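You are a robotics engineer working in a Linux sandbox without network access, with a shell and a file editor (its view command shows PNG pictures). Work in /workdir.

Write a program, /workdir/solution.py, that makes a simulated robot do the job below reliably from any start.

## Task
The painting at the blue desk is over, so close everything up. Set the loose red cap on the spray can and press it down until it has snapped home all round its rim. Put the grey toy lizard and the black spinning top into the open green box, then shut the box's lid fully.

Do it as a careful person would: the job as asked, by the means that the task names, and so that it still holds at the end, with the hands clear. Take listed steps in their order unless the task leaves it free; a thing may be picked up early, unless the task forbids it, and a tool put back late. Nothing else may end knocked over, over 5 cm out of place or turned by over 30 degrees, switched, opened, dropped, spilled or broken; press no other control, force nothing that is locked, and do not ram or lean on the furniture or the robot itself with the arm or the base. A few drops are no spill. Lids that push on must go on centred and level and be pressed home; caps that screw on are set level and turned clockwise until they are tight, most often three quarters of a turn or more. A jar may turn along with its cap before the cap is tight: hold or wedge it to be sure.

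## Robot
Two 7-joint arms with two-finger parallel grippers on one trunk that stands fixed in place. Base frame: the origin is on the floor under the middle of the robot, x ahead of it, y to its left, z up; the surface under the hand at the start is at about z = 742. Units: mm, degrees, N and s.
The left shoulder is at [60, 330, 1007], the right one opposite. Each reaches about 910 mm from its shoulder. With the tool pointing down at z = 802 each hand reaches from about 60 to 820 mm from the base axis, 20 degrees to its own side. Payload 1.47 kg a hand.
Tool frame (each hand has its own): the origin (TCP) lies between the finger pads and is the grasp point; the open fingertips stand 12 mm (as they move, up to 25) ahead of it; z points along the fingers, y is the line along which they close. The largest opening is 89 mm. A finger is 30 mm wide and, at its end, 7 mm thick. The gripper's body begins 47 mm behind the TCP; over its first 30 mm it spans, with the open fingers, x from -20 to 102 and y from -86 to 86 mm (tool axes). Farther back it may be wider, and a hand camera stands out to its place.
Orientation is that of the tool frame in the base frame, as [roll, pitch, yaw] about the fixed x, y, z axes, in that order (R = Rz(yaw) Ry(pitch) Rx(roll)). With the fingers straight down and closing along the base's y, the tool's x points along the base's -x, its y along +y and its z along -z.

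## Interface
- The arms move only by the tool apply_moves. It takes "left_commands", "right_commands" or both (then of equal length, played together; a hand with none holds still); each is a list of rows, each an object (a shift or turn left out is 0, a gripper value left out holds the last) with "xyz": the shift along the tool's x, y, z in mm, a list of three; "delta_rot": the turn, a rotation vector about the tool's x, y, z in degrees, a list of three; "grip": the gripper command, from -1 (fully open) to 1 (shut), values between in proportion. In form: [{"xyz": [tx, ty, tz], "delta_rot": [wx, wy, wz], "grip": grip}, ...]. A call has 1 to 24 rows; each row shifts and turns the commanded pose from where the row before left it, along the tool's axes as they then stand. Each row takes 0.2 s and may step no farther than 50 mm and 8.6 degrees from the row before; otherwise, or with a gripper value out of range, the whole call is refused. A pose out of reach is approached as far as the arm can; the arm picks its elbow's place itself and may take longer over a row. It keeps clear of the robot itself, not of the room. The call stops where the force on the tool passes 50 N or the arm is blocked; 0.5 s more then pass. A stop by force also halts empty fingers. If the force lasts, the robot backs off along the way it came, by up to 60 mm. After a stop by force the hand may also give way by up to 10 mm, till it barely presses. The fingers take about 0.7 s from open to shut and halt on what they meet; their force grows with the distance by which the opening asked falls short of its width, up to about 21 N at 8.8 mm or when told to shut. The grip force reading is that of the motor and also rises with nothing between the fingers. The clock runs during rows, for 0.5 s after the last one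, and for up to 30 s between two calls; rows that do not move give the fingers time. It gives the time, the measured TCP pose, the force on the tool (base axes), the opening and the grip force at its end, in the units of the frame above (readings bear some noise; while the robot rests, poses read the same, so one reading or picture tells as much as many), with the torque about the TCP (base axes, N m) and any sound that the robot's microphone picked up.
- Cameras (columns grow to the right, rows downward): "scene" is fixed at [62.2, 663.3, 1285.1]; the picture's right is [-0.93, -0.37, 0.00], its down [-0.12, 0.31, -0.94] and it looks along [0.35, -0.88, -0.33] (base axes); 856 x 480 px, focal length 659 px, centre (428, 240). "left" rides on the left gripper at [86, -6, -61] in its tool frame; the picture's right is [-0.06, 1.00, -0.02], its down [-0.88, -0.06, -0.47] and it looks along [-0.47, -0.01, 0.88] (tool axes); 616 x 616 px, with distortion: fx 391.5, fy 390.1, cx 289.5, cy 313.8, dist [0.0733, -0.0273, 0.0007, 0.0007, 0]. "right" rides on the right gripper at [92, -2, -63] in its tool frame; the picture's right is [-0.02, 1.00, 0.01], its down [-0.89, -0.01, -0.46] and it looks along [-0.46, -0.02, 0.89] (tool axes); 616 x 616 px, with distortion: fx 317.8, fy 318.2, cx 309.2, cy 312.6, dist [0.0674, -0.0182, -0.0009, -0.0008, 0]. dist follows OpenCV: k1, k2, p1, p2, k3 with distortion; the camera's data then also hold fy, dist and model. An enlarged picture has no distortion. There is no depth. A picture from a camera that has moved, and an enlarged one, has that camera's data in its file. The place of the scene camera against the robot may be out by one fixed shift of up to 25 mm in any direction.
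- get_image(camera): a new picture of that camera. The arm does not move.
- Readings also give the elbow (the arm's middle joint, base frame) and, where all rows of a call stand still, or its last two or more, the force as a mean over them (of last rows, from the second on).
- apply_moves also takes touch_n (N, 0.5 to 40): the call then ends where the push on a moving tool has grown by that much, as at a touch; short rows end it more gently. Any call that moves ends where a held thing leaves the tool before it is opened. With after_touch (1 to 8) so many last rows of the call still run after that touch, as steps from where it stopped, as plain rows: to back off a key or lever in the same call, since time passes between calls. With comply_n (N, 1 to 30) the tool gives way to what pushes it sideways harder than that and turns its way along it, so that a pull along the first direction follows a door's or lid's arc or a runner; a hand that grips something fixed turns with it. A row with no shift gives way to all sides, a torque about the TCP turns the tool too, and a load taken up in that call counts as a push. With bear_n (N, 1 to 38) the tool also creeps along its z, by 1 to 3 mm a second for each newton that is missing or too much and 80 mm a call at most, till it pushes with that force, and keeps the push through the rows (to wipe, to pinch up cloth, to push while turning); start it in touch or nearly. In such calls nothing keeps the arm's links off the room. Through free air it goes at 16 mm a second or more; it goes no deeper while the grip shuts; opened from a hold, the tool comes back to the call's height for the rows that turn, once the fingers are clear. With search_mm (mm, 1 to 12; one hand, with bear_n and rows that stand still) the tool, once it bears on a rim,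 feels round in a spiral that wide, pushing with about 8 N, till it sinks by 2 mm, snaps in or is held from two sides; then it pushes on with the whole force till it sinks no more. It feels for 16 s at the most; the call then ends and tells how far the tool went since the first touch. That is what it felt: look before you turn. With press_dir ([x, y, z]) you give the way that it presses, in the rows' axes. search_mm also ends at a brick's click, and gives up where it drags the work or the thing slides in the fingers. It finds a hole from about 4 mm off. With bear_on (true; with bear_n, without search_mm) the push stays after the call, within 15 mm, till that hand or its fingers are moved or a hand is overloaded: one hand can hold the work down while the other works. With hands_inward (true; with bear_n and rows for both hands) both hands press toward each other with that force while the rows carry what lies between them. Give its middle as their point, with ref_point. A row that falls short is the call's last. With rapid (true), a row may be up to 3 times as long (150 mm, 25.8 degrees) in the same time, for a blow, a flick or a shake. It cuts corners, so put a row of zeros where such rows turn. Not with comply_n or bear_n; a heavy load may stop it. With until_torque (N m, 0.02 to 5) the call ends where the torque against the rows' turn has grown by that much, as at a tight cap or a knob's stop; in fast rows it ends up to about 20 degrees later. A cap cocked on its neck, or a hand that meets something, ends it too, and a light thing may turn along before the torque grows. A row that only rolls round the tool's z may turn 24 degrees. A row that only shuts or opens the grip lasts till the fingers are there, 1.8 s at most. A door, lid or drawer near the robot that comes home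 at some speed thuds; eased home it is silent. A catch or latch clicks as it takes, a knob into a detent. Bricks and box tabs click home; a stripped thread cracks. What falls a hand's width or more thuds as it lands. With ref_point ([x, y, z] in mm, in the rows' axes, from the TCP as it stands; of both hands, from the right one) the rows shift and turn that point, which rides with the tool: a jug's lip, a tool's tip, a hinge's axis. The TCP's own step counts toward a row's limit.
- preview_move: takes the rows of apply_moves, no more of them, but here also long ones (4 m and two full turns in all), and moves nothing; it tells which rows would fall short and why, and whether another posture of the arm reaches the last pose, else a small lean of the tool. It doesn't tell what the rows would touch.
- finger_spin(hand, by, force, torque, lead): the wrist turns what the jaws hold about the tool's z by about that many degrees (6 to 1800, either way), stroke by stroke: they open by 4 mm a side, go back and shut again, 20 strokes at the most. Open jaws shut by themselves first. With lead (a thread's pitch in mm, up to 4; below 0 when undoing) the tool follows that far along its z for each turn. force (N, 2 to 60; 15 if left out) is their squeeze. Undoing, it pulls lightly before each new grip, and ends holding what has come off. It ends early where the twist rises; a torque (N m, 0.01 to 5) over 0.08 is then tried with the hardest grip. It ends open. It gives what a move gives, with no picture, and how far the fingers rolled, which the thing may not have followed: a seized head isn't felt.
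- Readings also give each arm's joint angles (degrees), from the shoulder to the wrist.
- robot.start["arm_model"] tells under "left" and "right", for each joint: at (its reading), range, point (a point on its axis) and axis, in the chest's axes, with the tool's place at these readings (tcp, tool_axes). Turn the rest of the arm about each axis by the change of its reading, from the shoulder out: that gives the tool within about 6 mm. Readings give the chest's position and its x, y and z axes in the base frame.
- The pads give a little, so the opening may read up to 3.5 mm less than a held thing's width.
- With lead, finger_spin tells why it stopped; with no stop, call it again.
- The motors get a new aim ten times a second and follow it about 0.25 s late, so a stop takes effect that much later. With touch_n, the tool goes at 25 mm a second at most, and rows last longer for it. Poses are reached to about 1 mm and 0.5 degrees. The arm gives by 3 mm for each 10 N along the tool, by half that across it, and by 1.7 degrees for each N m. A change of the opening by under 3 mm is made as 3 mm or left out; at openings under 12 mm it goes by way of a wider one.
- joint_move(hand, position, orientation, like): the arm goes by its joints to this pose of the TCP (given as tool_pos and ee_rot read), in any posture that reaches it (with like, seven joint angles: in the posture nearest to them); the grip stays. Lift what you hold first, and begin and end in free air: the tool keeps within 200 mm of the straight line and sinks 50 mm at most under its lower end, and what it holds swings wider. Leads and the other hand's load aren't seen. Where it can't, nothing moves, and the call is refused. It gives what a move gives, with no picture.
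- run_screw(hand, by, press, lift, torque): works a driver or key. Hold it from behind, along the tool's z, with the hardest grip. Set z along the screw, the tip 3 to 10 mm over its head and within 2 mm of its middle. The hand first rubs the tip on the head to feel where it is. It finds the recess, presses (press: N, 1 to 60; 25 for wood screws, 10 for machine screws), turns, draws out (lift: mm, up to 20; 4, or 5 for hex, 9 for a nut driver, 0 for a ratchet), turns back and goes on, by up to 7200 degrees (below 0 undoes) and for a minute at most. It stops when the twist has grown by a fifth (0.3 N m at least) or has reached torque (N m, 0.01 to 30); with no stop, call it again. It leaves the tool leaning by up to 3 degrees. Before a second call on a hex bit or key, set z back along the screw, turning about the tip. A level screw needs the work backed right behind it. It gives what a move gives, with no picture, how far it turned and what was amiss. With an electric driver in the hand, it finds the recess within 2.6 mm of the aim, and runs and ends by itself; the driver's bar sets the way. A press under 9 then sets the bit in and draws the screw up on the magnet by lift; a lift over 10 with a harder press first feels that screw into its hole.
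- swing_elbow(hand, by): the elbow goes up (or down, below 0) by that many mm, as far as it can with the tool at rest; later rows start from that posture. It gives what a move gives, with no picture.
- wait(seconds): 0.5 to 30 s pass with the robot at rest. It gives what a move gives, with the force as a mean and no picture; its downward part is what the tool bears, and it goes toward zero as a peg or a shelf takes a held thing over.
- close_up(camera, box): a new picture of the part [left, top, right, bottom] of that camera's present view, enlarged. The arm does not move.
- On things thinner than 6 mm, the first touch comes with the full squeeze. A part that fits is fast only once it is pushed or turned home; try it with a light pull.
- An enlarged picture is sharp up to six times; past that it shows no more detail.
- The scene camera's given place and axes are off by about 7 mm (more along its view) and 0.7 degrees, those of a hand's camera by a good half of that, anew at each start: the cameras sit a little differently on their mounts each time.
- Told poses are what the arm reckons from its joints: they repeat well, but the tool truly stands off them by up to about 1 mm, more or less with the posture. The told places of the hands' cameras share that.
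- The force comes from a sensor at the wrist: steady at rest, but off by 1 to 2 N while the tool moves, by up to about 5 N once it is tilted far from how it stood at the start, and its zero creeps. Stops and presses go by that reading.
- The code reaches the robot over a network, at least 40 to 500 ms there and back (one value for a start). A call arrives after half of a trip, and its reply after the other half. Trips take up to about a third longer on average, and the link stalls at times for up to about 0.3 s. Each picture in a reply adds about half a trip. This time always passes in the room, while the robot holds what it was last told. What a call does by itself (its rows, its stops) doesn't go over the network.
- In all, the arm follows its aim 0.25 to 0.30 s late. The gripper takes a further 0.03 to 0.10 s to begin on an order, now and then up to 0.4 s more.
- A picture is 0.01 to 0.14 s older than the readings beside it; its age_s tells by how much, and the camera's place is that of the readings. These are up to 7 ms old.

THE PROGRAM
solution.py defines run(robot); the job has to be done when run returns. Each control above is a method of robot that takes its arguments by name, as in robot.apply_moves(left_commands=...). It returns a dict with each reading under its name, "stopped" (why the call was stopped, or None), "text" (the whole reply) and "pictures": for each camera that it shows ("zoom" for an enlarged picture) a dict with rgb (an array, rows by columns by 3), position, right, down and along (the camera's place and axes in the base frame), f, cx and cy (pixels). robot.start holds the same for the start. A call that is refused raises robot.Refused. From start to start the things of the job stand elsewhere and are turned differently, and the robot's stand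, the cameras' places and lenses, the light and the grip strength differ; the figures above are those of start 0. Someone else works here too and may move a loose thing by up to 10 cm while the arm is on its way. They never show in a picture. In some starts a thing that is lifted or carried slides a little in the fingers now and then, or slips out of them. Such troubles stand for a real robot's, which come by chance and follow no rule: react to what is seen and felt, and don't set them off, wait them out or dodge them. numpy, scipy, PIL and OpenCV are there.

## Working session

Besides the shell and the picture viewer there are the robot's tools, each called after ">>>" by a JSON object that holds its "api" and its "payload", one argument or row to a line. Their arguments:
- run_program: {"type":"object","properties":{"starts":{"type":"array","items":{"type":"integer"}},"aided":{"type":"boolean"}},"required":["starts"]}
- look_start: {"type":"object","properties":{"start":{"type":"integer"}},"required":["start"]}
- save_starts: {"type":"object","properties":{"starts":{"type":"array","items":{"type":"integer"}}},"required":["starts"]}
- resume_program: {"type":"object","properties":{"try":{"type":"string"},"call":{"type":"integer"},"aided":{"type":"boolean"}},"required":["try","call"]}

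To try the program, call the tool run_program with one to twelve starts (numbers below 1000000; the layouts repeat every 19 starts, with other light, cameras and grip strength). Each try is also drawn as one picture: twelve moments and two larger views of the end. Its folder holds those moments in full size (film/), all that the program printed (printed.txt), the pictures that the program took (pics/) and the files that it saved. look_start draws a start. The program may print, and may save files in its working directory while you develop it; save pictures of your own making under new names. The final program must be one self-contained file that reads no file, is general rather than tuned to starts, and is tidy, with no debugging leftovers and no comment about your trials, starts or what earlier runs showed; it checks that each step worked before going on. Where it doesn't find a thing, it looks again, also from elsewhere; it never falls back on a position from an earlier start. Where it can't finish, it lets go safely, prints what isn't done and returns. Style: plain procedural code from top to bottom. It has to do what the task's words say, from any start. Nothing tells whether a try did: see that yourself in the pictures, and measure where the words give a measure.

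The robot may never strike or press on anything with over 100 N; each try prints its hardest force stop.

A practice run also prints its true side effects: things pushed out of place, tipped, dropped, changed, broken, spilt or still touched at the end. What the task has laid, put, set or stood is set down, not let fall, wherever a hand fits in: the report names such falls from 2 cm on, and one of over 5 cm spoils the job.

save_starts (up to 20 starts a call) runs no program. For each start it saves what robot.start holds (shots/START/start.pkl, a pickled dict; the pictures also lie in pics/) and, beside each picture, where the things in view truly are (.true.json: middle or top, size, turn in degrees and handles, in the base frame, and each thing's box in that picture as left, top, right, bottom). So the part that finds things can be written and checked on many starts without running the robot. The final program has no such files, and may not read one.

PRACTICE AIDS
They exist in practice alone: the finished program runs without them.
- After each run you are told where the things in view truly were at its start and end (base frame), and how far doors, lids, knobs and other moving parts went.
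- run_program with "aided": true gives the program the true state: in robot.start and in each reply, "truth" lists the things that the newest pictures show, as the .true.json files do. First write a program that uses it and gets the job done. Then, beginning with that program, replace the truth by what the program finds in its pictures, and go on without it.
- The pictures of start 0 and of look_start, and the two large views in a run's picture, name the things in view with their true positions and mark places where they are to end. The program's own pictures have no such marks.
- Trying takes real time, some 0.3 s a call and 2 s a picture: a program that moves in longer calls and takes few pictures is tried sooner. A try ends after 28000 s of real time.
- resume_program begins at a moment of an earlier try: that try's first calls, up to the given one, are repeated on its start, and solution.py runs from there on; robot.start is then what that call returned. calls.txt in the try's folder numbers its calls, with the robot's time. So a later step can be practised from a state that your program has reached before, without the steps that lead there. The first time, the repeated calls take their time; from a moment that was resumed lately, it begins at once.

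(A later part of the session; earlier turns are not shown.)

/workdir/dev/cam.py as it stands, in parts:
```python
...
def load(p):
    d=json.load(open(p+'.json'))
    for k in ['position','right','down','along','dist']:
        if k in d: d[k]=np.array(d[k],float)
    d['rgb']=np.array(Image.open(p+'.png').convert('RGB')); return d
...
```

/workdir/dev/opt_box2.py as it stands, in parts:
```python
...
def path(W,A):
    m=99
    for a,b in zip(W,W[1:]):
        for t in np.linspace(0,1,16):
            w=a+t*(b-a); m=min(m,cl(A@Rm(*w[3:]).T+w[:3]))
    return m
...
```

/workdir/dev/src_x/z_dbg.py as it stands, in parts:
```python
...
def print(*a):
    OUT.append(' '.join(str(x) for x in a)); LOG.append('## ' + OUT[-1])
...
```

>>> {"api": "run_program", "payload": {
  "starts": [80,81,82,83,84,85,86,87,88,89]
}}

```text
start 80: the program ran to its end; ended at 978 s after 498 calls; force stops 0; side effects: none; picture: runs/050_start80/film.png
truly, at the start (base frame, mm): spray can middle [438.0, -42.0, 834.0], turned -89.0 degrees; toy lizard middle [633.0, -499.0, 756.0], turned -94.0 degrees; green parts box inside top [379.0, -169.0, 754.0], turned -102.0 degrees; spinning top middle [641.0, -340.0, 777.0], turned 159.0 degrees; green parts box lid middle [430.0, -179.0, 929.0], turned to 112.0 degrees (shut 0.0, open 112.0); green parts box middle [376.0, -168.0, 811.0], turned -102.0 degrees; lid middle [391.0, 81.0, 775.0], turned -124.0 degrees; spool feeder lid middle [667.0, -38.0, 943.0], turned to -0.0 degrees (shut 0.0, open 72.0)
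truly, at the end (base frame, mm): spray can middle [442.0, -44.0, 834.0], turned -90.0 degrees; green parts box inside top [379.0, -169.0, 754.0], turned -102.0 degrees; spinning top middle [377.0, -194.0, 777.0], turned 99.0 degrees; green parts box lid middle [379.0, -169.0, 857.0], turned to -0.0 degrees (shut 0.0, open 112.0); lid middle [442.0, -44.0, 913.0], turned -85.0 degrees; green parts box middle [377.0, -168.0, 811.0], turned -102.0 degrees; spool feeder dry button middle [502.0, -217.0, 785.0], slid to -0.0 (shut 0.0, open 3.0); gantry lead middle [528.0, 222.0, 830.0]; filament spool middle [664.0, -170.0, 873.0], turned -6.0 degrees; spool feeder lid middle [667.0, -38.0, 943.0], turned to -0.0 degrees (shut 0.0, open 72.0); filament spool middle [673.0, -82.0, 873.0], turned -6.0 degrees; open printer gantry middle [662.0, 443.0, 999.0], slid to -0.0 (shut -112.0, open 100.0); spool feeder middle [665.0, -46.0, 814.0], turned -96.0 degrees; filament spool middle [683.0, 5.0, 873.0], turned -6.0 degrees; build plate middle [603.0, 477.0, 829.0], turned -96.0 degrees; open printer bed middle [615.0, 475.0, 823.0], slid to -0.0 (shut -70.0, open 100.0)
truly, parts that move: green parts box lid turns from 0 (shut) to 112 (open) degrees: 112 at the start, -0 to 112 on the way, -0 at the end; spool feeder lid turns from 0 (shut) to 72 (open) degrees: -0 at the start, -0 to -0 on the way, -0 at the end; open printer preheat button slides from 0 (shut) to 3 (open) mm: -0 at the start, -0 to -0 on the way, -0 at the end; open printer stop button slides from 0 (shut) to 3 (open) mm: -0 at the start, -0 to -0 on the way, -0 at the end; open printer start button slides from 0 (shut) to 3 (open) mm: -0 at the start, -0 to -0 on the way, -0 at the end; spool feeder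 dry button slides from 0 (shut) to 3 (open) mm: -0 at the start, -0 to -0 on the way, -0 at the end; open printer gantry slides from -112 (shut) to 100 (open) mm: -0 at the start, -0 to -0 on the way, -0 at the end; open printer bed slides from -70 (shut) to 100 (open) mm: -0 at the start, -0 to -0 on the way, -0 at the end
stow: the lizard is not where it should be
Done: the can is capped, both toys are in the box, and its lid is shut.

start 81: the program ran to its end; ended at 844 s after 530 calls; force stops 0; side effects: none; picture: runs/050_start81/film.png
truly, at the start (base frame, mm): spray can middle [315.0, 62.0, 834.0], turned -139.0 degrees; toy lizard middle [640.0, -454.0, 748.0], turned -77.0 degrees; green parts box inside top [379.0, -124.0, 746.0], turned -104.0 degrees; spinning top middle [629.0, -319.0, 769.0], turned -18.0 degrees; green parts box lid middle [425.0, -136.0, 922.0], turned to 106.7 degrees (shut 0.0, open 112.0); spool feeder lid middle [675.0, -7.0, 935.0], turned to -0.0 degrees (shut 0.0, open 72.0); lid middle [481.0, 130.0, 769.0], turned -55.0 degrees; gantry lead middle [538.0, 255.0, 822.0]; green parts box middle [376.0, -124.0, 803.0], turned -104.0 degrees; filament spool middle [691.0, 36.0, 865.0], turned -7.0 degrees; filament spool middle [702.0, 124.0, 865.0], turned 172.0 degrees; filament spool middle [681.0, -51.0, 865.0], turned -7.0 degrees; open printer preheat button middle [418.0, 290.0, 768.0], slid to -0.0 (shut 0.0, open 3.0)
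truly, at the end (base frame, mm): spray can middle [314.0, 61.0, 834.0], turned -139.0 degrees; green parts box inside top [380.0, -124.0, 746.0], turned -104.0 degrees; green parts box lid middle [380.0, -124.0, 849.0], turned to -0.0 degrees (shut 0.0, open 112.0); lid middle [314.0, 61.0, 920.0], turned -54.0 degrees; green parts box middle [378.0, -123.0, 803.0], turned -104.0 degrees; spool feeder dry button middle [508.0, -184.0, 777.0], slid to -0.0 (shut 0.0, open 3.0); open printer preheat button middle [418.0, 290.0, 768.0], slid to -0.0 (shut 0.0, open 3.0); open printer stop button middle [421.0, 318.0, 768.0], slid to -0.0 (shut 0.0, open 3.0); open printer start button middle [425.0, 345.0, 768.0], slid to -0.0 (shut 0.0, open 3.0); gantry lead middle [538.0, 256.0, 822.0]; open printer next file button middle [428.0, 373.0, 768.0], slid to -0.0 (shut 0.0, open 3.0); spool feeder lid middle [675.0, -7.0, 935.0], turned to -0.0 degrees (shut 0.0, open 72.0); filament spool middle [670.0, -138.0, 865.0], turned -7.0 degrees; open printer power switch middle [436.0, 445.0, 779.0], turned to 50.0 degrees (shut 0.0, open 50.0); filament spool middle [681.0, -51.0, 865.0], turned -7.0 degrees; filament spool middle [691.0, 36.0, 865.0], turned -7.0 degrees
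truly, parts that move: green parts box lid turns from 0 (shut) to 112 (open) degrees: 106.7 at the start, -0 to 106.7 on the way, -0 at the end; spool feeder lid turns from 0 (shut) to 72 (open) degrees: -0 at the start, -0 to -0 on the way, -0 at the end; open printer preheat button slides from 0 (shut) to 3 (open) mm: -0 at the start, -0 to -0 on the way, -0 at the end; open printer stop button slides from 0 (shut) to 3 (open) mm: -0 at the start, -0 to -0 on the way, -0 at the end; open printer start button slides from 0 (shut) to 3 (open) mm: -0 at the start, -0 to -0 on the way, -0 at the end; spool feeder dry button slides from 0 (shut) to 3 (open) mm: -0 at the start, -0 to -0 on the way, -0 at the end; open printer next file button slides from 0 (shut) to 3 (open) mm: -0 at the start, -0 to -0 on the way, -0 at the end; open printer power switch turns from 0 (shut) to 50 (open) degrees: 50 at the start, 50 to 50 on the way, 50 at the end
cap_the_can: what was held has slipped from the fingers
stow: the lizard is not where it should be
stow: what was held has slipped from the fingers
Done: the can is capped, both toys are in the box, and its lid is shut.

start 82: the program ran to its end; ended at 671 s after 389 calls; force stops 0; side effects: none; picture: runs/050_start82/film.png
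truly, at the start (base frame, mm): spray can middle [323.0, 51.0, 846.0], turned -105.0 degrees; toy lizard middle [619.0, -415.0, 756.0], turned -90.0 degrees; green parts box inside top [348.0, -101.0, 754.0], turned -94.0 degrees; spinning top middle [599.0, -280.0, 777.0], turned -20.0 degrees; green parts box lid middle [400.0, -105.0, 930.0], turned to 112.0 degrees (shut 0.0, open 112.0); spool feeder lid middle [627.0, 39.0, 943.0], turned to -0.0 degrees (shut 0.0, open 72.0); filament spool middle [641.0, 84.0, 873.0], turned -4.0 degrees; filament spool middle [636.0, -4.0, 873.0], turned -4.0 degrees; filament spool middle [630.0, -92.0, 873.0], turned -4.0 degrees; spool feeder dry button middle [470.0, -146.0, 785.0], slid to -0.0 (shut 0.0, open 3.0); filament spool middle [647.0, 171.0, 873.0], turned 175.0 degrees; model tower middle [486.0, -452.0, 783.0], turned -111.0 degrees; toy lizard middle [538.0, -392.0, 756.0], turned -34.0 degrees; green parts box middle [345.0, -101.0, 811.0], turned -94.0 degrees; nozzle tray middle [598.0, -312.0, 764.0], turned -99.0 degrees; brass nozzle middle [594.0, -338.0, 758.0], turned -89.0 degrees
truly, at the end (base frame, mm): spray can middle [324.0, 50.0, 846.0], turned -105.0 degrees; green parts box inside top [348.0, -101.0, 754.0], turned -94.0 degrees; spinning top middle [346.0, -123.0, 777.0], turned -74.0 degrees; green parts box lid middle [348.0, -101.0, 857.0], turned to -0.0 degrees (shut 0.0, open 112.0); lid middle [324.0, 50.0, 936.0], turned -124.0 degrees; green parts box middle [345.0, -101.0, 811.0], turned -94.0 degrees; spool feeder dry button middle [470.0, -146.0, 785.0], slid to -0.0 (shut 0.0, open 3.0); gantry lead middle [481.0, 291.0, 830.0]; open printer preheat button middle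 [355.0, 322.0, 776.0], slid to -0.0 (shut 0.0, open 3.0); open printer stop button middle [357.0, 350.0, 776.0], slid to -0.0 (shut 0.0, open 3.0); open printer start button middle [359.0, 378.0, 776.0], slid to -0.0 (shut 0.0, open 3.0); open printer next file button middle [361.0, 406.0, 776.0], slid to -0.0 (shut 0.0, open 3.0); filament spool middle [630.0, -92.0, 873.0], turned -4.0 degrees; spool feeder lid middle [627.0, 39.0, 943.0], turned to -0.0 degrees (shut 0.0, open 72.0); open printer power switch middle [365.0, 478.0, 787.0], turned to 50.0 degrees (shut 0.0, open 50.0); filament spool middle [636.0, -4.0, 873.0], turned -4.0 degrees
truly, parts that move: green parts box lid turns from 0 (shut) to 112 (open) degrees: 112 at the start, -0 to 112 on the way, -0 at the end; spool feeder lid turns from 0 (shut) to 72 (open) degrees: -0 at the start, -0 to -0 on the way, -0 at the end; spool feeder dry button slides from 0 (shut) to 3 (open) mm: -0 at the start, -0 to -0 on the way, -0 at the end; open printer preheat button slides from 0 (shut) to 3 (open) mm: -0 at the start, -0 to -0 on the way, -0 at the end; open printer stop button slides from 0 (shut) to 3 (open) mm: -0 at the start, -0 to -0 on the way, -0 at the end; open printer start button slides from 0 (shut) to 3 (open) mm: -0 at the start, -0 to -0 on the way, -0 at the end; open printer next file button slides from 0 (shut) to 3 (open) mm: -0 at the start, -0 to -0 on the way, -0 at the end; open printer power switch turns from 0 (shut) to 50 (open) degrees: 50 at the start, 50 to 50 on the way, 50 at the end
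Done: the can is capped, both toys are in the box, and its lid is shut.

start 83: the program ran to its end; ended at 724 s after 438 calls; force stops 0; side effects: none; picture: runs/050_start83/film.png
truly, at the start (base frame, mm): spray can middle [330.0, 59.0, 833.0], turned -126.0 degrees; toy lizard middle [673.0, -389.0, 744.0], turned -82.0 degrees; green parts box inside top [375.0, -120.0, 742.0], turned -86.0 degrees; spinning top middle [670.0, -246.0, 765.0], turned 36.0 degrees; green parts box lid middle [425.0, -117.0, 914.0], turned to 112.0 degrees (shut 0.0, open 112.0); spool feeder lid middle [638.0, 55.0, 931.0], turned to -0.0 degrees (shut 0.0, open 72.0); lid middle [402.0, 131.0, 766.0], turned -147.0 degrees; green parts box middle [372.0, -120.0, 798.0], turned -86.0 degrees; filament spool middle [651.0, 12.0, 862.0], turned 2.0 degrees; filament spool middle [648.0, 100.0, 862.0], turned 2.0 degrees; filament spool middle [654.0, -76.0, 862.0], turned 2.0 degrees; filament spool middle [644.0, 188.0, 862.0], turned -179.0 degrees; gantry lead middle [462.0, 292.0, 819.0]; spool feeder dry button middle [502.0, -147.0, 774.0], slid to -0.0 (shut 0.0, open 3.0); model tower middle [558.0, -459.0, 772.0], turned -88.0 degrees; spool feeder middle [637.0, 47.0, 803.0], turned -88.0 degrees
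truly, at the end (base frame, mm): spray can middle [331.0, 58.0, 833.0], turned -126.0 degrees; green parts box inside top [376.0, -121.0, 743.0], turned -86.0 degrees; spinning top middle [382.0, -149.0, 765.0], turned -9.0 degrees; green parts box lid middle [376.0, -121.0, 843.0], turned to -0.0 degrees (shut 0.0, open 112.0); lid middle [331.0, 58.0, 921.0], turned -143.0 degrees; green parts box middle [374.0, -121.0, 798.0], turned -86.0 degrees; spool feeder dry button middle [502.0, -147.0, 774.0], slid to -0.0 (shut 0.0, open 3.0); gantry lead middle [462.0, 292.0, 819.0]; open printer preheat button middle [338.0, 307.0, 765.0], slid to -0.0 (shut 0.0, open 3.0); open printer stop button middle [337.0, 335.0, 765.0], slid to -0.0 (shut 0.0, open 3.0); open printer start button middle [336.0, 363.0, 765.0], slid to -0.0 (shut 0.0, open 3.0); open printer next file button middle [335.0, 391.0, 765.0], slid to -0.0 (shut 0.0, open 3.0); filament spool middle [654.0, -76.0, 862.0], turned 2.0 degrees; spool feeder lid middle [638.0, 55.0, 931.0], turned to -0.0 degrees (shut 0.0, open 72.0); open printer gantry middle [562.0, 530.0, 987.0], slid to -0.0 (shut -112.0, open 100.0); filament tube middle [550.0, 544.0, 1164.0]
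truly, parts that move: green parts box lid turns from 0 (shut) to 112 (open) degrees: 112 at the start, -0 to 112 on the way, -0 at the end; spool feeder lid turns from 0 (shut) to 72 (open) degrees: -0 at the start, -0 to -0 on the way, -0 at the end; spool feeder dry button slides from 0 (shut) to 3 (open) mm: -0 at the start, -0 to -0 on the way, -0 at the end; open printer preheat button slides from 0 (shut) to 3 (open) mm: -0 at the start, -0 to -0 on the way, -0 at the end; open printer stop button slides from 0 (shut) to 3 (open) mm: -0 at the start, -0 to -0 on the way, -0 at the end; open printer start button slides from 0 (shut) to 3 (open) mm: -0 at the start, -0 to -0 on the way, -0 at the end; open printer next file button slides from 0 (shut) to 3 (open) mm: -0 at the start, -0 to -0 on the way, -0 at the end; open printer gantry slides from -112 (shut) to 100 (open) mm: -0 at the start, -0 to -0 on the way, -0 at the end
stow: the lizard is not where it should be
Done: the can is capped, both toys are in the box, and its lid is shut.

start 84: the program ran to its end; ended at 702 s after 379 calls; force stops 0; side effects: none; picture: runs/050_start84/film.png
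truly, at the start (base frame, mm): spray can middle [303.0, 176.0, 835.0], turned -156.0 degrees; toy lizard middle [676.0, -391.0, 749.0], turned -78.0 degrees; green parts box inside top [376.0, -120.0, 747.0], turned -98.0 degrees; spinning top middle [625.0, -255.0, 770.0], turned -106.0 degrees; green parts box lid middle [417.0, -126.0, 915.0], turned to 103.1 degrees (shut 0.0, open 112.0); spool feeder lid middle [637.0, 57.0, 936.0], turned to -0.0 degrees (shut 0.0, open 72.0); lid middle [389.0, 127.0, 770.0], turned -132.0 degrees; spool feeder dry button middle [500.0, -145.0, 778.0], slid to -0.0 (shut 0.0, open 3.0); gantry lead middle [469.0, 288.0, 823.0]; filament spool middle [647.0, 102.0, 866.0], turned 2.0 degrees; green parts box middle [374.0, -120.0, 802.0], turned -98.0 degrees; model tower middle [556.0, -460.0, 776.0], turned -88.0 degrees; filament spool middle [643.0, 190.0, 866.0], turned -179.0 degrees; filament spool middle [650.0, 14.0, 866.0], turned 2.0 degrees; toy lizard middle [593.0, -382.0, 749.0], turned -28.0 degrees; filament spool middle [653.0, -74.0, 866.0], turned 2.0 degrees
truly, at the end (base frame, mm): spray can middle [304.0, 176.0, 835.0], turned -157.0 degrees; spinning top middle [374.0, -149.0, 770.0], turned 171.0 degrees; green parts box lid middle [377.0, -120.0, 846.0], turned to -0.0 degrees (shut 0.0, open 112.0); lid middle [304.0, 176.0, 920.0], turned -132.0 degrees; green parts box middle [375.0, -120.0, 802.0], turned -98.0 degrees; spool feeder dry button middle [500.0, -145.0, 778.0], slid to -0.0 (shut 0.0, open 3.0); gantry lead middle [469.0, 288.0, 823.0]; open printer preheat button middle [337.0, 310.0, 769.0], slid to -0.0 (shut 0.0, open 3.0); open printer stop button middle [336.0, 338.0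, 769.0], slid to -0.0 (shut 0.0, open 3.0); open printer start button middle [335.0, 366.0, 769.0], slid to -0.0 (shut 0.0, open 3.0); open printer next file button middle [334.0, 394.0, 769.0], slid to -0.0 (shut 0.0, open 3.0); filament spool middle [653.0, -74.0, 866.0], turned 2.0 degrees; spool feeder lid middle [637.0, 57.0, 936.0], turned to -0.0 degrees (shut 0.0, open 72.0); open printer gantry middle [561.0, 532.0, 992.0], slid to -0.0 (shut -112.0, open 100.0); filament tube middle [550.0, 546.0, 1169.0]; open printer power switch middle [331.0, 466.0, 780.0], turned to 50.0 degrees (shut 0.0, open 50.0)
truly, parts that move: green parts box lid turns from 0 (shut) to 112 (open) degrees: 103.1 at the start, -0 to 103.1 on the way, -0 at the end; spool feeder lid turns from 0 (shut) to 72 (open) degrees: -0 at the start, -0 to -0 on the way, -0 at the end; spool feeder dry button slides from 0 (shut) to 3 (open) mm: -0 at the start, -0 to -0 on the way, -0 at the end; open printer preheat button slides from 0 (shut) to 3 (open) mm: -0 at the start, -0 to -0 on the way, -0 at the end; open printer stop button slides from 0 (shut) to 3 (open) mm: -0 at the start, -0 to -0 on the way, -0 at the end; open printer start button slides from 0 (shut) to 3 (open) mm: -0 at the start, -0 to -0 on the way, -0 at the end; open printer next file button slides from 0 (shut) to 3 (open) mm: -0 at the start, -0 to -0 on the way, -0 at the end; open printer power switch turns from 0 (shut) to 50 (open) degrees: 50 at the start, 50 to 50 on the way, 50 at the end
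Done: the can is capped, both toys are in the box, and its lid is shut.

start 85: the program ran to its end; ended at 604 s after 387 calls; force stops 0; side effects: none; picture: runs/050_start85/film.png
truly, at the start (base frame, mm): spray can middle [339.0, 30.0, 829.0], turned 138.0 degrees; toy lizard middle [673.0, -386.0, 750.0], turned -81.0 degrees; green parts box inside top [364.0, -114.0, 749.0], turned -90.0 degrees; spinning top middle [665.0, -260.0, 771.0], turned -109.0 degrees; green parts box lid middle [409.0, -113.0, 927.0], turned to 103.1 degrees (shut 0.0, open 112.0); spool feeder lid middle [632.0, 59.0, 937.0], turned to -0.0 degrees (shut 0.0, open 72.0); lid middle [420.0, 137.0, 769.0], turned -93.0 degrees; filament spool middle [641.0, 105.0, 868.0], turned 4.0 degrees; filament spool middle [646.0, 17.0, 868.0], turned 4.0 degrees; green parts box middle [362.0, -114.0, 807.0], turned -90.0 degrees; filament spool middle [635.0, 193.0, 868.0], turned -177.0 degrees; gantry lead middle [454.0, 289.0, 825.0]; filament spool middle [652.0, -71.0, 868.0], turned 4.0 degrees; spool feeder dry button middle [501.0, -146.0, 780.0], slid to -0.0 (shut 0.0, open 3.0); spool feeder middle [632.0, 51.0, 809.0], turned -86.0 degrees; open printer preheat button middle [325.0, 303.0, 771.0], slid to -0.0 (shut 0.0, open 3.0)
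truly, at the end (base frame, mm): spray can middle [340.0, 28.0, 829.0], turned 139.0 degrees; green parts box inside top [364.0, -114.0, 749.0], turned -90.0 degrees; spinning top middle [365.0, -141.0, 771.0], turned -161.0 degrees; green parts box lid middle [364.0, -114.0, 853.0], turned to -0.0 degrees (shut 0.0, open 112.0); lid middle [340.0, 28.0, 907.0], turned -91.0 degrees; green parts box middle [362.0, -114.0, 807.0], turned -90.0 degrees; gantry lead middle [454.0, 289.0, 825.0]; spool feeder dry button middle [501.0, -146.0, 780.0], slid to -0.0 (shut 0.0, open 3.0); open printer preheat button middle [325.0, 303.0, 771.0], slid to -0.0 (shut 0.0, open 3.0); open printer stop button middle [323.0, 331.0, 771.0], slid to -0.0 (shut 0.0, open 3.0); spool feeder lid middle [632.0, 59.0, 937.0], turned to -0.0 degrees (shut 0.0, open 72.0); filament spool middle [652.0, -71.0, 868.0], turned 4.0 degrees; filament spool middle [646.0, 17.0, 868.0], turned 4.0 degrees; filament spool middle [635.0, 193.0, 868.0], turned -177.0 degrees; spool feeder middle [632.0, 51.0, 809.0], turned -86.0 degrees; filament spool middle [641.0, 105.0, 868.0], turned 4.0 degrees
truly, parts that move: green parts box lid turns from 0 (shut) to 112 (open) degrees: 103.1 at the start, -0 to 103.1 on the way, -0 at the end; spool feeder lid turns from 0 (shut) to 72 (open) degrees: -0 at the start, -0 to -0 on the way, -0 at the end; spool feeder dry button slides from 0 (shut) to 3 (open) mm: -0 at the start, -0 to -0 on the way, -0 at the end; open printer preheat button slides from 0 (shut) to 3 (open) mm: -0 at the start, -0 to -0 on the way, -0 at the end; open printer stop button slides from 0 (shut) to 3 (open) mm: -0 at the start, -0 to -0 on the way, -0 at the end; open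 printer bed slides from -70 (shut) to 100 (open) mm: 0 at the start, 0 to 0 on the way, 0 at the end; open printer power switch turns from 0 (shut) to 50 (open) degrees: 50 at the start, 50 to 50 on the way, 50 at the end; open printer start button slides from 0 (shut) to 3 (open) mm: -0 at the start, -0 to -0 on the way, -0 at the end
Done: the can is capped, both toys are in the box, and its lid is shut.

start 86: the program ran to its end; ended at 671 s after 381 calls; force stops 0; side effects: none; picture: runs/050_start86/film.png
truly, at the start (base frame, mm): spray can middle [305.0, 105.0, 834.0], turned -165.0 degrees; toy lizard middle [669.0, -357.0, 756.0], turned -76.0 degrees; green parts box inside top [364.0, -88.0, 755.0], turned -80.0 degrees; spinning top middle [631.0, -231.0, 777.0], turned -75.0 degrees; green parts box lid middle [414.0, -79.0, 934.0], turned to 109.0 degrees (shut 0.0, open 112.0); spool feeder lid middle [621.0, 94.0, 943.0], turned to -0.0 degrees (shut 0.0, open 72.0); filament spool middle [629.0, 139.0, 874.0], turned 4.0 degrees; filament spool middle [635.0, 52.0, 874.0], turned 4.0 degrees; lid middle [345.0, 201.0, 775.0], turned -105.0 degrees; filament spool middle [622.0, 227.0, 874.0], turned -177.0 degrees; green parts box middle [362.0, -88.0, 813.0], turned -80.0 degrees; filament spool middle [641.0, -36.0, 874.0], turned 4.0 degrees; gantry lead middle [436.0, 325.0, 831.0]; spool feeder dry button middle [491.0, -112.0, 786.0], slid to -0.0 (shut 0.0, open 3.0); spool feeder middle [620.0, 86.0, 815.0], turned -86.0 degrees
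truly, at the end (base frame, mm): spray can middle [307.0, 105.0, 834.0], turned -165.0 degrees; green parts box inside top [365.0, -88.0, 755.0], turned -80.0 degrees; green parts box lid middle [365.0, -88.0, 860.0], turned to -0.0 degrees (shut 0.0, open 112.0); lid middle [307.0, 105.0, 912.0], turned -105.0 degrees; green parts box middle [362.0, -88.0, 813.0], turned -80.0 degrees; gantry lead middle [436.0, 325.0, 831.0]; spool feeder dry button middle [491.0, -112.0, 786.0], slid to -0.0 (shut 0.0, open 3.0); open printer preheat button middle [312.0, 336.0, 777.0], slid to -0.0 (shut 0.0, open 3.0); open printer stop button middle [310.0, 364.0, 777.0], slid to -0.0 (shut 0.0, open 3.0); open printer start button middle [308.0, 392.0, 777.0], slid to -0.0 (shut 0.0, open 3.0); open printer next file button middle [306.0, 420.0, 777.0], slid to -0.0 (shut 0.0, open 3.0); filament spool middle [641.0, -36.0, 874.0], turned 4.0 degrees; spool feeder lid middle [621.0, 94.0, 943.0], turned to -0.0 degrees (shut 0.0, open 72.0); open printer gantry middle [528.0, 566.0, 999.0], slid to -0.0 (shut -112.0, open 100.0); filament spool middle [635.0, 52.0, 874.0], turned 4.0 degrees; filament spool middle [622.0, 227.0, 874.0], turned -177.0 degrees
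truly, parts that move: green parts box lid turns from 0 (shut) to 112 (open) degrees: 109 at the start, -0 to 109 on the way, -0 at the end; spool feeder lid turns from 0 (shut) to 72 (open) degrees: -0 at the start, -0 to -0 on the way, -0 at the end; spool feeder dry button slides from 0 (shut) to 3 (open) mm: -0 at the start, -0 to -0 on the way, -0 at the end; open printer power switch turns from 0 (shut) to 50 (open) degrees: 50 at the start, 50 to 50 on the way, 50 at the end; open printer preheat button slides from 0 (shut) to 3 (open) mm: -0 at the start, -0 to -0 on the way, -0 at the end; open printer stop button slides from 0 (shut) to 3 (open) mm: -0 at the start, -0 to -0 on the way, -0 at the end; open printer start button slides from 0 (shut) to 3 (open) mm: -0 at the start, -0 to -0 on the way, -0 at the end; open printer next file button slides from 0 (shut) to 3 (open) mm: -0 at the start, -0 to -0 on the way, -0 at the end
Done: the can is capped, both toys are in the box, and its lid is shut.

start 87: the program ran to its end; ended at 928 s after 502 calls; force stops 0; side effects: none; picture: runs/050_start87/film.png
truly, at the start (base frame, mm): spray can middle [466.0, -6.0, 825.0], turned -98.0 degrees; toy lizard middle [635.0, -457.0, 748.0], turned -85.0 degrees; green parts box inside top [368.0, -140.0, 746.0], turned -81.0 degrees; spinning top middle [651.0, -319.0, 769.0], turned -177.0 degrees; green parts box lid middle [420.0, -132.0, 926.0], turned to 112.0 degrees (shut 0.0, open 112.0); green parts box middle [365.0, -140.0, 805.0], turned -81.0 degrees; spool feeder dry button middle [496.0, -196.0, 777.0], slid to -0.0 (shut 0.0, open 3.0); model tower middle [506.0, -514.0, 775.0], turned -96.0 degrees; filament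 spool middle [658.0, -149.0, 865.0], turned -6.0 degrees; spool feeder lid middle [662.0, -18.0, 935.0], turned to -0.0 degrees (shut 0.0, open 72.0)
truly, at the end (base frame, mm): spray can middle [468.0, -8.0, 825.0], turned -98.0 degrees; green parts box inside top [368.0, -140.0, 746.0], turned -81.0 degrees; spinning top middle [373.0, -165.0, 769.0], turned 157.0 degrees; green parts box lid middle [368.0, -140.0, 852.0], turned to -0.0 degrees (shut 0.0, open 112.0); lid middle [468.0, -8.0, 902.0], turned -105.0 degrees; green parts box middle [366.0, -140.0, 805.0], turned -81.0 degrees; spool feeder dry button middle [496.0, -196.0, 777.0], slid to -0.0 (shut 0.0, open 3.0); open printer stop button middle [406.0, 305.0, 768.0], slid to -0.0 (shut 0.0, open 3.0); open printer preheat button middle [403.0, 277.0, 768.0], slid to -0.0 (shut 0.0, open 3.0); open printer start button middle [409.0, 333.0, 768.0], slid to -0.0 (shut 0.0, open 3.0); gantry lead middle [523.0, 243.0, 822.0]; open printer next file button middle [412.0, 361.0, 768.0], slid to -0.0 (shut 0.0, open 3.0); spool feeder lid middle [662.0, -18.0, 935.0], turned to -0.0 degrees (shut 0.0, open 72.0); filament spool middle [658.0, -149.0, 865.0], turned -6.0 degrees; open printer power switch middle [420.0, 432.0, 779.0], turned to 50.0 degrees (shut 0.0, open 50.0); filament spool middle [668.0, -62.0, 865.0], turned -6.0 degrees
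truly, parts that move: green parts box lid turns from 0 (shut) to 112 (open) degrees: 112 at the start, -0 to 112 on the way, -0 at the end; spool feeder dry button slides from 0 (shut) to 3 (open) mm: -0 at the start, -0 to -0 on the way, -0 at the end; spool feeder lid turns from 0 (shut) to 72 (open) degrees: -0 at the start, -0 to -0 on the way, -0 at the end; open printer preheat button slides from 0 (shut) to 3 (open) mm: -0 at the start, -0 to -0 on the way, -0 at the end; open printer stop button slides from 0 (shut) to 3 (open) mm: -0 at the start, -0 to -0 on the way, -0 at the end; open printer gantry slides from -112 (shut) to 100 (open) mm: -0 at the start, -0 to -0 on the way, -0 at the end; open printer bed slides from -70 (shut) to 100 (open) mm: -0 at the start, -0 to -0 on the way, -0 at the end; open printer power switch turns from 0 (shut) to 50 (open) degrees: 50 at the start, 50 to 50 on the way, 50 at the end
stow: the lizard is not where it should be
Done: the can is capped, both toys are in the box, and its lid is shut.

start 88: the program ran to its end; ended at 617 s after 388 calls; force stops 0; side effects: none; picture: runs/050_start88/film.png
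truly, at the start (base frame, mm): spray can middle [423.0, 91.0, 838.0], turned 114.0 degrees; toy lizard middle [727.0, -393.0, 749.0], turned -66.0 degrees; green parts box inside top [437.0, -90.0, 747.0], turned -84.0 degrees; spinning top middle [700.0, -243.0, 770.0], turned -47.0 degrees; green parts box lid middle [486.0, -85.0, 914.0], turned to 112.0 degrees (shut 0.0, open 112.0); spool feeder lid middle [707.0, 67.0, 936.0], turned to -0.0 degrees (shut 0.0, open 72.0); green parts box middle [434.0, -90.0, 802.0], turned -84.0 degrees; spool feeder dry button middle [564.0, -130.0, 779.0], slid to -0.0 (shut 0.0, open 3.0); lid middle [474.0, 212.0, 771.0], turned -84.0 degrees
truly, at the end (base frame, mm): spray can middle [425.0, 91.0, 838.0], turned 112.0 degrees; green parts box inside top [437.0, -90.0, 748.0], turned -84.0 degrees; green parts box lid middle [437.0, -90.0, 845.0], turned to -0.0 degrees (shut 0.0, open 112.0); lid middle [425.0, 91.0, 925.0], turned -86.0 degrees; green parts box middle [435.0, -90.0, 802.0], turned -84.0 degrees; spool feeder dry button middle [564.0, -130.0, 779.0], slid to -0.0 (shut 0.0, open 3.0); open printer preheat button middle [413.0, 328.0, 770.0], slid to -0.0 (shut 0.0, open 3.0); open printer stop button middle [413.0, 356.0, 770.0], slid to -0.0 (shut 0.0, open 3.0); gantry lead middle [537.0, 309.0, 824.0]; filament spool middle [719.0, -64.0, 867.0], turned 1.0 degrees; open printer start button middle [413.0, 384.0, 770.0], slid to -0.0 (shut 0.0, open 3.0); spool feeder lid middle [707.0, 67.0, 936.0], turned to -0.0 degrees (shut 0.0, open 72.0); open printer next file button middle [413.0, 412.0, 770.0], slid to -0.0 (shut 0.0, open 3.0); filament spool middle [718.0, 24.0, 867.0], turned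 1.0 degrees; open printer power switch middle [412.0, 484.0, 780.0], turned to 50.0 degrees (shut 0.0, open 50.0); spool feeder middle [705.0, 59.0, 808.0], turned -89.0 degrees
truly, parts that move: green parts box lid turns from 0 (shut) to 112 (open) degrees: 112 at the start, -0 to 112 on the way, -0 at the end; spool feeder lid turns from 0 (shut) to 72 (open) degrees: -0 at the start, -0 to -0 on the way, -0 at the end; spool feeder dry button slides from 0 (shut) to 3 (open) mm: -0 at the start, -0 to -0 on the way, -0 at the end; open printer preheat button slides from 0 (shut) to 3 (open) mm: -0 at the start, -0 to -0 on the way, -0 at the end; open printer stop button slides from 0 (shut) to 3 (open) mm: -0 at the start, -0 to -0 on the way, -0 at the end; open printer start button slides from 0 (shut) to 3 (open) mm: -0 at the start, -0 to -0 on the way, -0 at the end; open printer power switch turns from 0 (shut) to 50 (open) degrees: 50 at the start, 50 to 50 on the way, 50 at the end; open printer next file button slides from 0 (shut) to 3 (open) mm: -0 at the start, -0 to -0 on the way, -0 at the end
Done: the can is capped, both toys are in the box, and its lid is shut.

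start 89: the program ran to its end; ended at 591 s after 382 calls; force stops 0; side effects: none; picture: runs/050_start89/film.png
truly, at the start (base frame, mm): spray can middle [316.0, 50.0, 831.0], turned -105.0 degrees; toy lizard middle [655.0, -416.0, 742.0], turned -88.0 degrees; green parts box inside top [376.0, -121.0, 740.0], turned -89.0 degrees; spinning top middle [621.0, -267.0, 763.0], turned 30.0 degrees; green parts box lid middle [427.0, -120.0, 911.0], turned to 112.0 degrees (shut 0.0, open 112.0); spool feeder lid middle [649.0, 41.0, 929.0], turned to -0.0 degrees (shut 0.0, open 72.0); lid middle [422.0, 153.0, 764.0], turned -56.0 degrees; green parts box middle [373.0, -121.0, 796.0], turned -89.0 degrees; filament spool middle [661.0, 85.0, 860.0], turned -1.0 degrees; filament spool middle [659.0, -3.0, 860.0], turned -1.0 degrees; gantry lead middle [493.0, 285.0, 817.0]; filament spool middle [664.0, 173.0, 860.0], turned 178.0 degrees; filament spool middle [657.0, -91.0, 860.0], turned -1.0 degrees; spool feeder middle [648.0, 33.0, 801.0], turned -91.0 degrees; open printer preheat button middle [365.0, 311.0, 763.0], slid to -0.0 (shut 0.0, open 3.0); open printer stop button middle [366.0, 339.0, 763.0], slid to -0.0 (shut 0.0, open 3.0)
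truly, at the end (base frame, mm): spray can middle [317.0, 49.0, 831.0], turned -104.0 degrees; green parts box inside top [377.0, -121.0, 740.0], turned -89.0 degrees; green parts box lid middle [377.0, -121.0, 841.0], turned to -0.0 degrees (shut 0.0, open 112.0); lid middle [317.0, 49.0, 919.0], turned -56.0 degrees; green parts box middle [374.0, -121.0, 796.0], turned -89.0 degrees; spool feeder dry button middle [500.0, -152.0, 772.0], slid to -0.0 (shut 0.0, open 3.0); gantry lead middle [493.0, 285.0, 817.0]; open printer preheat button middle [365.0, 311.0, 763.0], slid to -0.0 (shut 0.0, open 3.0); open printer stop button middle [366.0, 339.0, 763.0], slid to -0.0 (shut 0.0, open 3.0); open printer start button middle [367.0, 367.0, 763.0], slid to -0.0 (shut 0.0, open 3.0); filament spool middle [657.0, -91.0, 860.0], turned -1.0 degrees; open printer next file button middle [367.0, 395.0, 763.0], slid to -0.0 (shut 0.0, open 3.0); spool feeder lid middle [649.0, 41.0, 929.0], turned to -0.0 degrees (shut 0.0, open 72.0); open printer power switch middle [369.0, 467.0, 773.0], turned to 50.0 degrees (shut 0.0, open 50.0); filament spool middle [659.0, -3.0, 860.0], turned -1.0 degrees; filament tube middle [592.0, 535.0, 1162.0]
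truly, parts that move: green parts box lid turns from 0 (shut) to 112 (open) degrees: 112 at the start, -0 to 112 on the way, -0 at the end; spool feeder lid turns from 0 (shut) to 72 (open) degrees: -0 at the start, -0 to -0 on the way, -0 at the end; open printer preheat button slides from 0 (shut) to 3 (open) mm: -0 at the start, -0 to -0 on the way, -0 at the end; open printer stop button slides from 0 (shut) to 3 (open) mm: -0 at the start, -0 to -0 on the way, -0 at the end; spool feeder dry button slides from 0 (shut) to 3 (open) mm: -0 at the start, -0 to -0 on the way, -0 at the end; open printer start button slides from 0 (shut) to 3 (open) mm: -0 at the start, -0 to -0 on the way, -0 at the end; open printer next file button slides from 0 (shut) to 3 (open) mm: -0 at the start, -0 to -0 on the way, -0 at the end; open printer power switch turns from 0 (shut) to 50 (open) degrees: 50 at the start, 50 to 50 on the way, 50 at the end
Done: the can is capped, both toys are in the box, and its lid is shut.
```

```bash
cd /workdir/dev && cat > chk.py <<'E'
import glob,sys,cv2,numpy as np
ims=[]
for d in sorted(glob.glob(f'/workdir/runs/{sys.argv[1]}_*'),key=lambda d:int(d.split('start')[1])):
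    F=sorted(glob.glob(d+'/pics/*.png')); im=cv2.imread(F[-5])[40:440,110:510]
    im=cv2.resize(im,(300,300),interpolation=cv2.INTER_AREA); cv2.putText(im,d.split('start')[1],(5,25),0,.8,(0,255,255),2); ims.append(im)
n=4 if len(ims)>10 else 5
ims+=[ims[0]*0]*(-len(ims)%n)
cv2.imwrite('m.png',np.vstack([np.hstack(ims[k:k+n]) for k in range(0,len(ims),n)]))
E
python chk.py 050; head -c 1500 ../runs/050_start80/calls.txt; ls ../runs/050_start80/pics | wc -l
```

```text
1 1.6 s apply_moves
2 3.9 s apply_moves
3 5.5 s swing_elbow
4 7.7 s apply_moves
5 8.9 s apply_moves
6 10.6 s wait
7 11.1 s get_image
8 13.8 s apply_moves
9 15.5 s wait
10 16.0 s get_image
11 18.0 s apply_moves
12 19.7 s wait
13 20.2 s get_image
14 22.8 s apply_moves
15 24.5 s wait
16 25.0 s get_image
17 27.6 s apply_moves
18 29.3 s wait
19 29.8 s get_image
20 32.4 s apply_moves
21 34.1 s wait
22 34.6 s get_image
23 47.8 s apply_moves
24 52.5 s apply_moves
25 54.9 s apply_moves
26 61.8 s apply_moves
27 63.5 s wait
28 64.0 s get_image
29 69.1 s apply_moves
30 70.8 s wait
31 71.3 s get_image
32 74.3 s apply_moves
33 75.5 s apply_moves
34 76.7 s apply_moves
35 80.9 s apply_moves
36 82.6 s wait
37 83.1 s get_image
38 86.2 s apply_moves
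39 88.4 s apply_moves
40 92.3 s apply_moves
41 94.0 s wait
42 94.5 s get_image
43 96.5 s apply_moves
44 97.8 s apply_moves
45 99.0 s apply_moves
46 103.9 s apply_moves
47 105.5 s apply_moves
48 107.1 s apply_moves
49 108.8 s apply_moves
50 110.4 s apply_moves
51 112.0 s apply_moves
52 113.6 s apply_moves
53 115.3 s apply_moves
54 116.9 s apply_moves
55 119.1 s apply_moves
56 120.9 s apply_moves
57 123.5 s apply_moves
58 125.2 s wait
59 125.7 s get_image
60 128.0 s apply_moves
61 129.4 s apply_moves
62 132.4 s apply_moves
63 134.0 s apply_moves
64 135.6 s apply_moves
65 137.2 s apply_moves
66 138.9 s apply_moves
67 140.5 s apply_moves
68 142.1 s apply_moves
69 143.8 s apply_moves
70 145.4 s apply_moves
71 147.0 s apply_moves
72 148.6 s apply_moves
73182
```

View /workdir/dev/m.png

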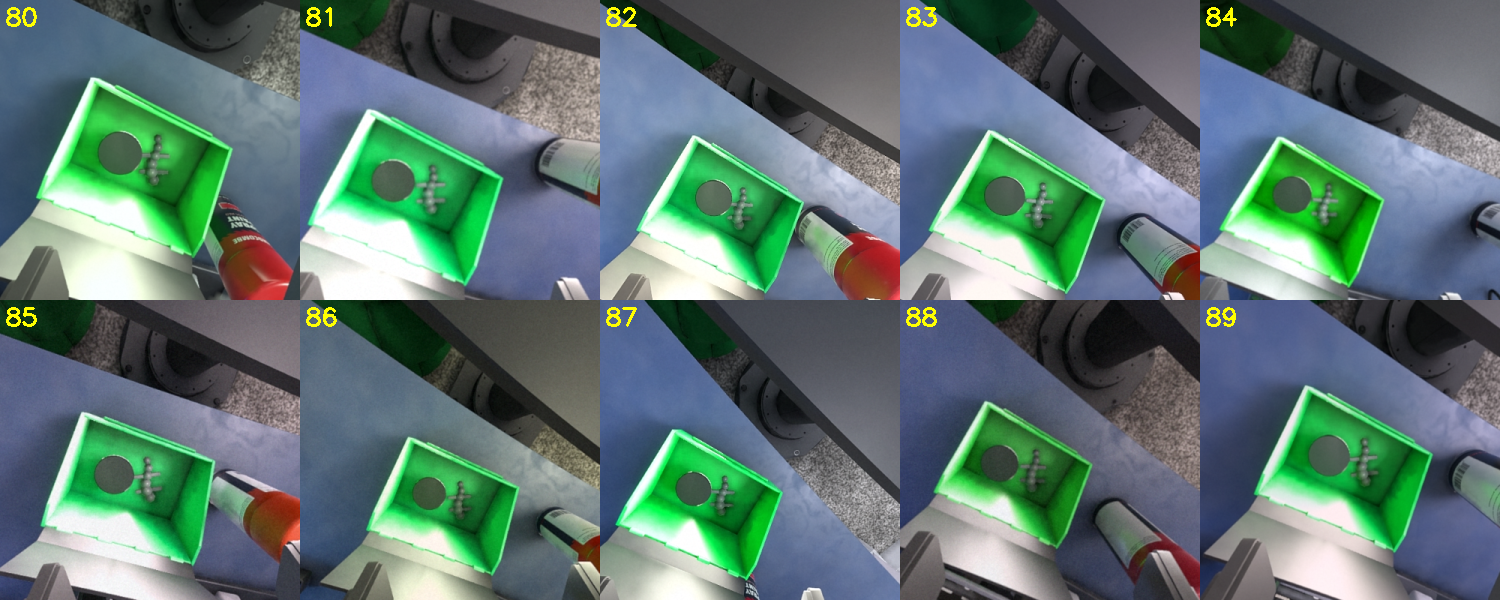

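```bash
cd /workdir/dev && export OMP_NUM_THREADS=1 && cmp ../solution.py solution_050.py && cat > seq.py <<'E'
import glob,sys,json,os,numpy as np
for d in sys.argv[1:]:
    F=sorted(glob.glob(f'/workdir/runs/{d}/pics/*.png'))
    print(d,' '.join(os.path.basename(f)[:3].lstrip('0')+os.path.basename(f)[4]+':%d,%d,%d'%tuple(np.array(json.load(open(f[:-4]+'.json'))['position'])/10) for f in F[3:] if 'right' in f))
E
python seq.py 050_start80 050_start81 050_start83 050_start87
```

```text
050_start80 195r:46,-21,111 200r:40,-25,111 204r:34,-25,111 208r:29,-20,111 213r:29,-26,111 216r:39,-24,113 222r:32,-24,111 225r:29,-26,111 228r:39,-24,113 233r:29,-20,111 238r:29,-38,109 242r:33,-36,108 245r:38,-35,104 249r:54,-37,107 252r:64,-39,110 255r:68,-41,107 263r:63,-56,94 266r:63,-56,88 272r:63,-56,84 284r:32,-24,111 288r:29,-26,111 291r:39,-24,113 297r:29,-38,109 301r:33,-36,108 304r:38,-35,104 307r:54,-37,107 311r:64,-39,110 314r:68,-41,107 322r:42,-50,91 326r:42,-50,85 331r:30,-25,111 335r:26,-28,111 338r:36,-26,113 343r:29,-20,111 348r:27,-39,109 352r:30,-38,107 355r:35,-37,104 358r:52,-39,107 361r:62,-39,110 366r:66,-40,107 373r:48,-47,94 377r:48,-47,88 381r:48,-47,84 393r:30,-25,111 397r:26,-28,111 400r:36,-26,113 405r:28,-39,109 408r:30,-38,107 413r:35,-37,104 416r:52,-39,107 419r:62,-39,110 423r:66,-40,107 431r:42,-48,91 435r:42,-48,85 439r:42,-48,80 447r:23,-18,94 456r:29,-20,111 460r:32,-24,111 463r:29,-26,111 466r:39,-24,113 471r:29,-20,111 477r:29,-38,109 481r:33,-36,107 484r:38,-35,104 487r:54,-37,107 490r:64,-39,110 493r:68,-41,107 501r:61,-43,95 504r:61,-43,89 509r:61,-43,85 518r:24,-18,96 527r:29,-19,111 531r:32,-24,111 535r:29,-26,111 538r:39,-24,113 554r:30,-20,110
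050_start81 217r:45,-21,111 221r:40,-25,111 226r:33,-24,111 230r:29,-19,111 234r:29,-26,111 237r:39,-23,113 243r:32,-23,111 246r:29,-26,111 249r:39,-23,113 253r:30,-14,110 259r:29,-37,109 263r:33,-36,108 266r:38,-34,104 269r:54,-37,107 272r:63,-39,110 276r:67,-41,107 285r:65,-51,94 288r:65,-51,87 293r:30,-24,111 297r:26,-27,111 301r:36,-25,113 305r:30,-14,110 311r:27,-38,109 315r:30,-37,107 319r:35,-36,104 322r:52,-38,107 325r:62,-39,109 329r:66,-40,107 337r:74,-51,94 340r:74,-51,87 345r:74,-51,83 357r:30,-24,111 361r:26,-27,111 365r:36,-25,113 371r:27,-38,109 375r:30,-37,107 378r:35,-36,104 381r:52,-38,107 384r:62,-39,110 389r:65,-40,107 397r:41,-43,90 400r:41,-43,84 406r:41,-43,80 414r:33,-22,111 418r:31,-24,111 422r:41,-22,113 427r:30,-14,110 432r:31,-36,109 436r:35,-34,107 439r:41,-33,104 442r:57,-35,107 445r:64,-39,109 448r:69,-42,107 457r:42,-43,90 460r:42,-43,84 465r:42,-43,80 474r:24,-12,93 482r:30,-14,110 486r:32,-23,111 490r:29,-26,111 493r:39,-23,113 498r:30,-14,110 503r:29,-37,109 507r:33,-36,108 510r:38,-34,104 513r:54,-37,107 516r:63,-39,110 519r:68,-41,107 528r:60,-41,94 531r:60,-41,88 535r:60,-41,84 544r:24,-12,95 553r:30,-14,110 557r:32,-23,111 561r:29,-26,111 564r:39,-23,113 581r:30,-14,110
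050_start83 184r:46,-21,112 187r:41,-25,112 191r:34,-25,112 195r:29,-20,112 199r:29,-26,112 203r:39,-24,114 208r:32,-24,112 212r:29,-26,112 215r:39,-24,114 219r:30,-17,110 225r:29,-38,109 229r:33,-36,108 232r:37,-35,105 235r:54,-37,108 239r:64,-39,110 242r:68,-41,107 250r:68,-47,94 253r:68,-47,88 259r:30,-25,112 263r:26,-28,112 266r:37,-26,114 271r:30,-17,110 276r:27,-39,109 280r:30,-38,108 283r:35,-37,105 287r:52,-39,108 290r:62,-39,110 294r:66,-40,107 303r:57,-43,93 306r:57,-43,87 311r:57,-43,82 324r:30,-25,112 327r:26,-28,112 330r:37,-26,114 335r:28,-39,109 339r:30,-38,108 343r:35,-37,105 346r:52,-39,108 349r:62,-39,110 353r:66,-40,107 362r:42,-43,90 365r:42,-43,84 370r:42,-43,80 379r:24,-17,93 388r:30,-17,110 392r:32,-24,112 395r:29,-26,112 398r:39,-24,114 402r:30,-17,110 407r:29,-38,110 411r:33,-36,108 415r:37,-35,105 418r:54,-37,108 421r:64,-39,110 424r:68,-41,107 432r:65,-34,94 435r:65,-34,89 440r:64,-34,84 450r:24,-17,96 458r:30,-17,110 462r:32,-24,112 466r:29,-26,112 469r:39,-24,114 488r:30,-17,110
050_start87 194r:46,-22,112 199r:40,-26,112 203r:33,-25,112 208r:28,-19,112 212r:28,-26,112 215r:38,-23,114 221r:31,-24,112 224r:28,-26,112 227r:38,-23,114 232r:29,-19,111 237r:28,-37,109 241r:32,-36,108 244r:36,-34,105 248r:52,-37,108 251r:62,-39,110 254r:66,-42,107 262r:63,-52,94 265r:63,-52,88 270r:63,-52,83 282r:31,-24,112 286r:28,-26,112 289r:38,-23,114 295r:28,-37,109 299r:32,-36,108 302r:36,-34,105 305r:52,-37,108 308r:62,-39,110 312r:66,-42,107 320r:40,-48,90 324r:40,-48,84 329r:40,-48,80 334r:29,-25,112 339r:25,-27,112 342r:36,-25,114 346r:29,-19,111 351r:27,-39,109 354r:29,-37,108 359r:33,-36,105 362r:50,-38,108 365r:60,-39,110 368r:65,-40,107 376r:34,-42,94 379r:34,-42,88 383r:34,-42,83 395r:29,-25,112 399r:25,-27,112 402r:36,-25,114 408r:27,-39,109 412r:29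,-37,108 415r:33,-36,105 418r:50,-38,108 421r:60,-39,110 425r:65,-40,107 434r:40,-45,90 437r:40,-45,84 442r:40,-45,80 451r:23,-20,94 459r:29,-19,111 463r:31,-24,112 466r:28,-26,112 470r:38,-23,114 474r:29,-19,111 479r:28,-38,110 482r:32,-35,108 486r:36,-34,105 489r:53,-37,108 492r:62,-39,110 495r:67,-42,107 503r:59,-40,95 506r:59,-40,89 510r:59,-40,84 520r:23,-19,96 528r:29,-19,111 532r:31,-24,112 536r:28,-26,112 539r:38,-23,114 556r:29,-19,111
```

```bash
cd /workdir/dev && python - <<'E'
import cv2,numpy as np
rows=[]
for s,ks in ((80,(322,326)),(81,(285,288)),(83,(250,253)),(87,(324,329))):
    col=[]
    for k in ks:
        im=cv2.imread(f'../runs/050_start{s}/pics/{k:03d}_right.png'); im=np.uint8((cv2.resize(im,(380,380),interpolation=cv2.INTER_AREA)/255.)**.7*255)
        cv2.putText(im,f'{s}:{k}',(5,25),0,.7,(0,255,255),2); col.append(im)
    rows.append(np.vstack(col))
cv2.imwrite('m.png',np.hstack(rows))
E
```

```text
(no output)
```

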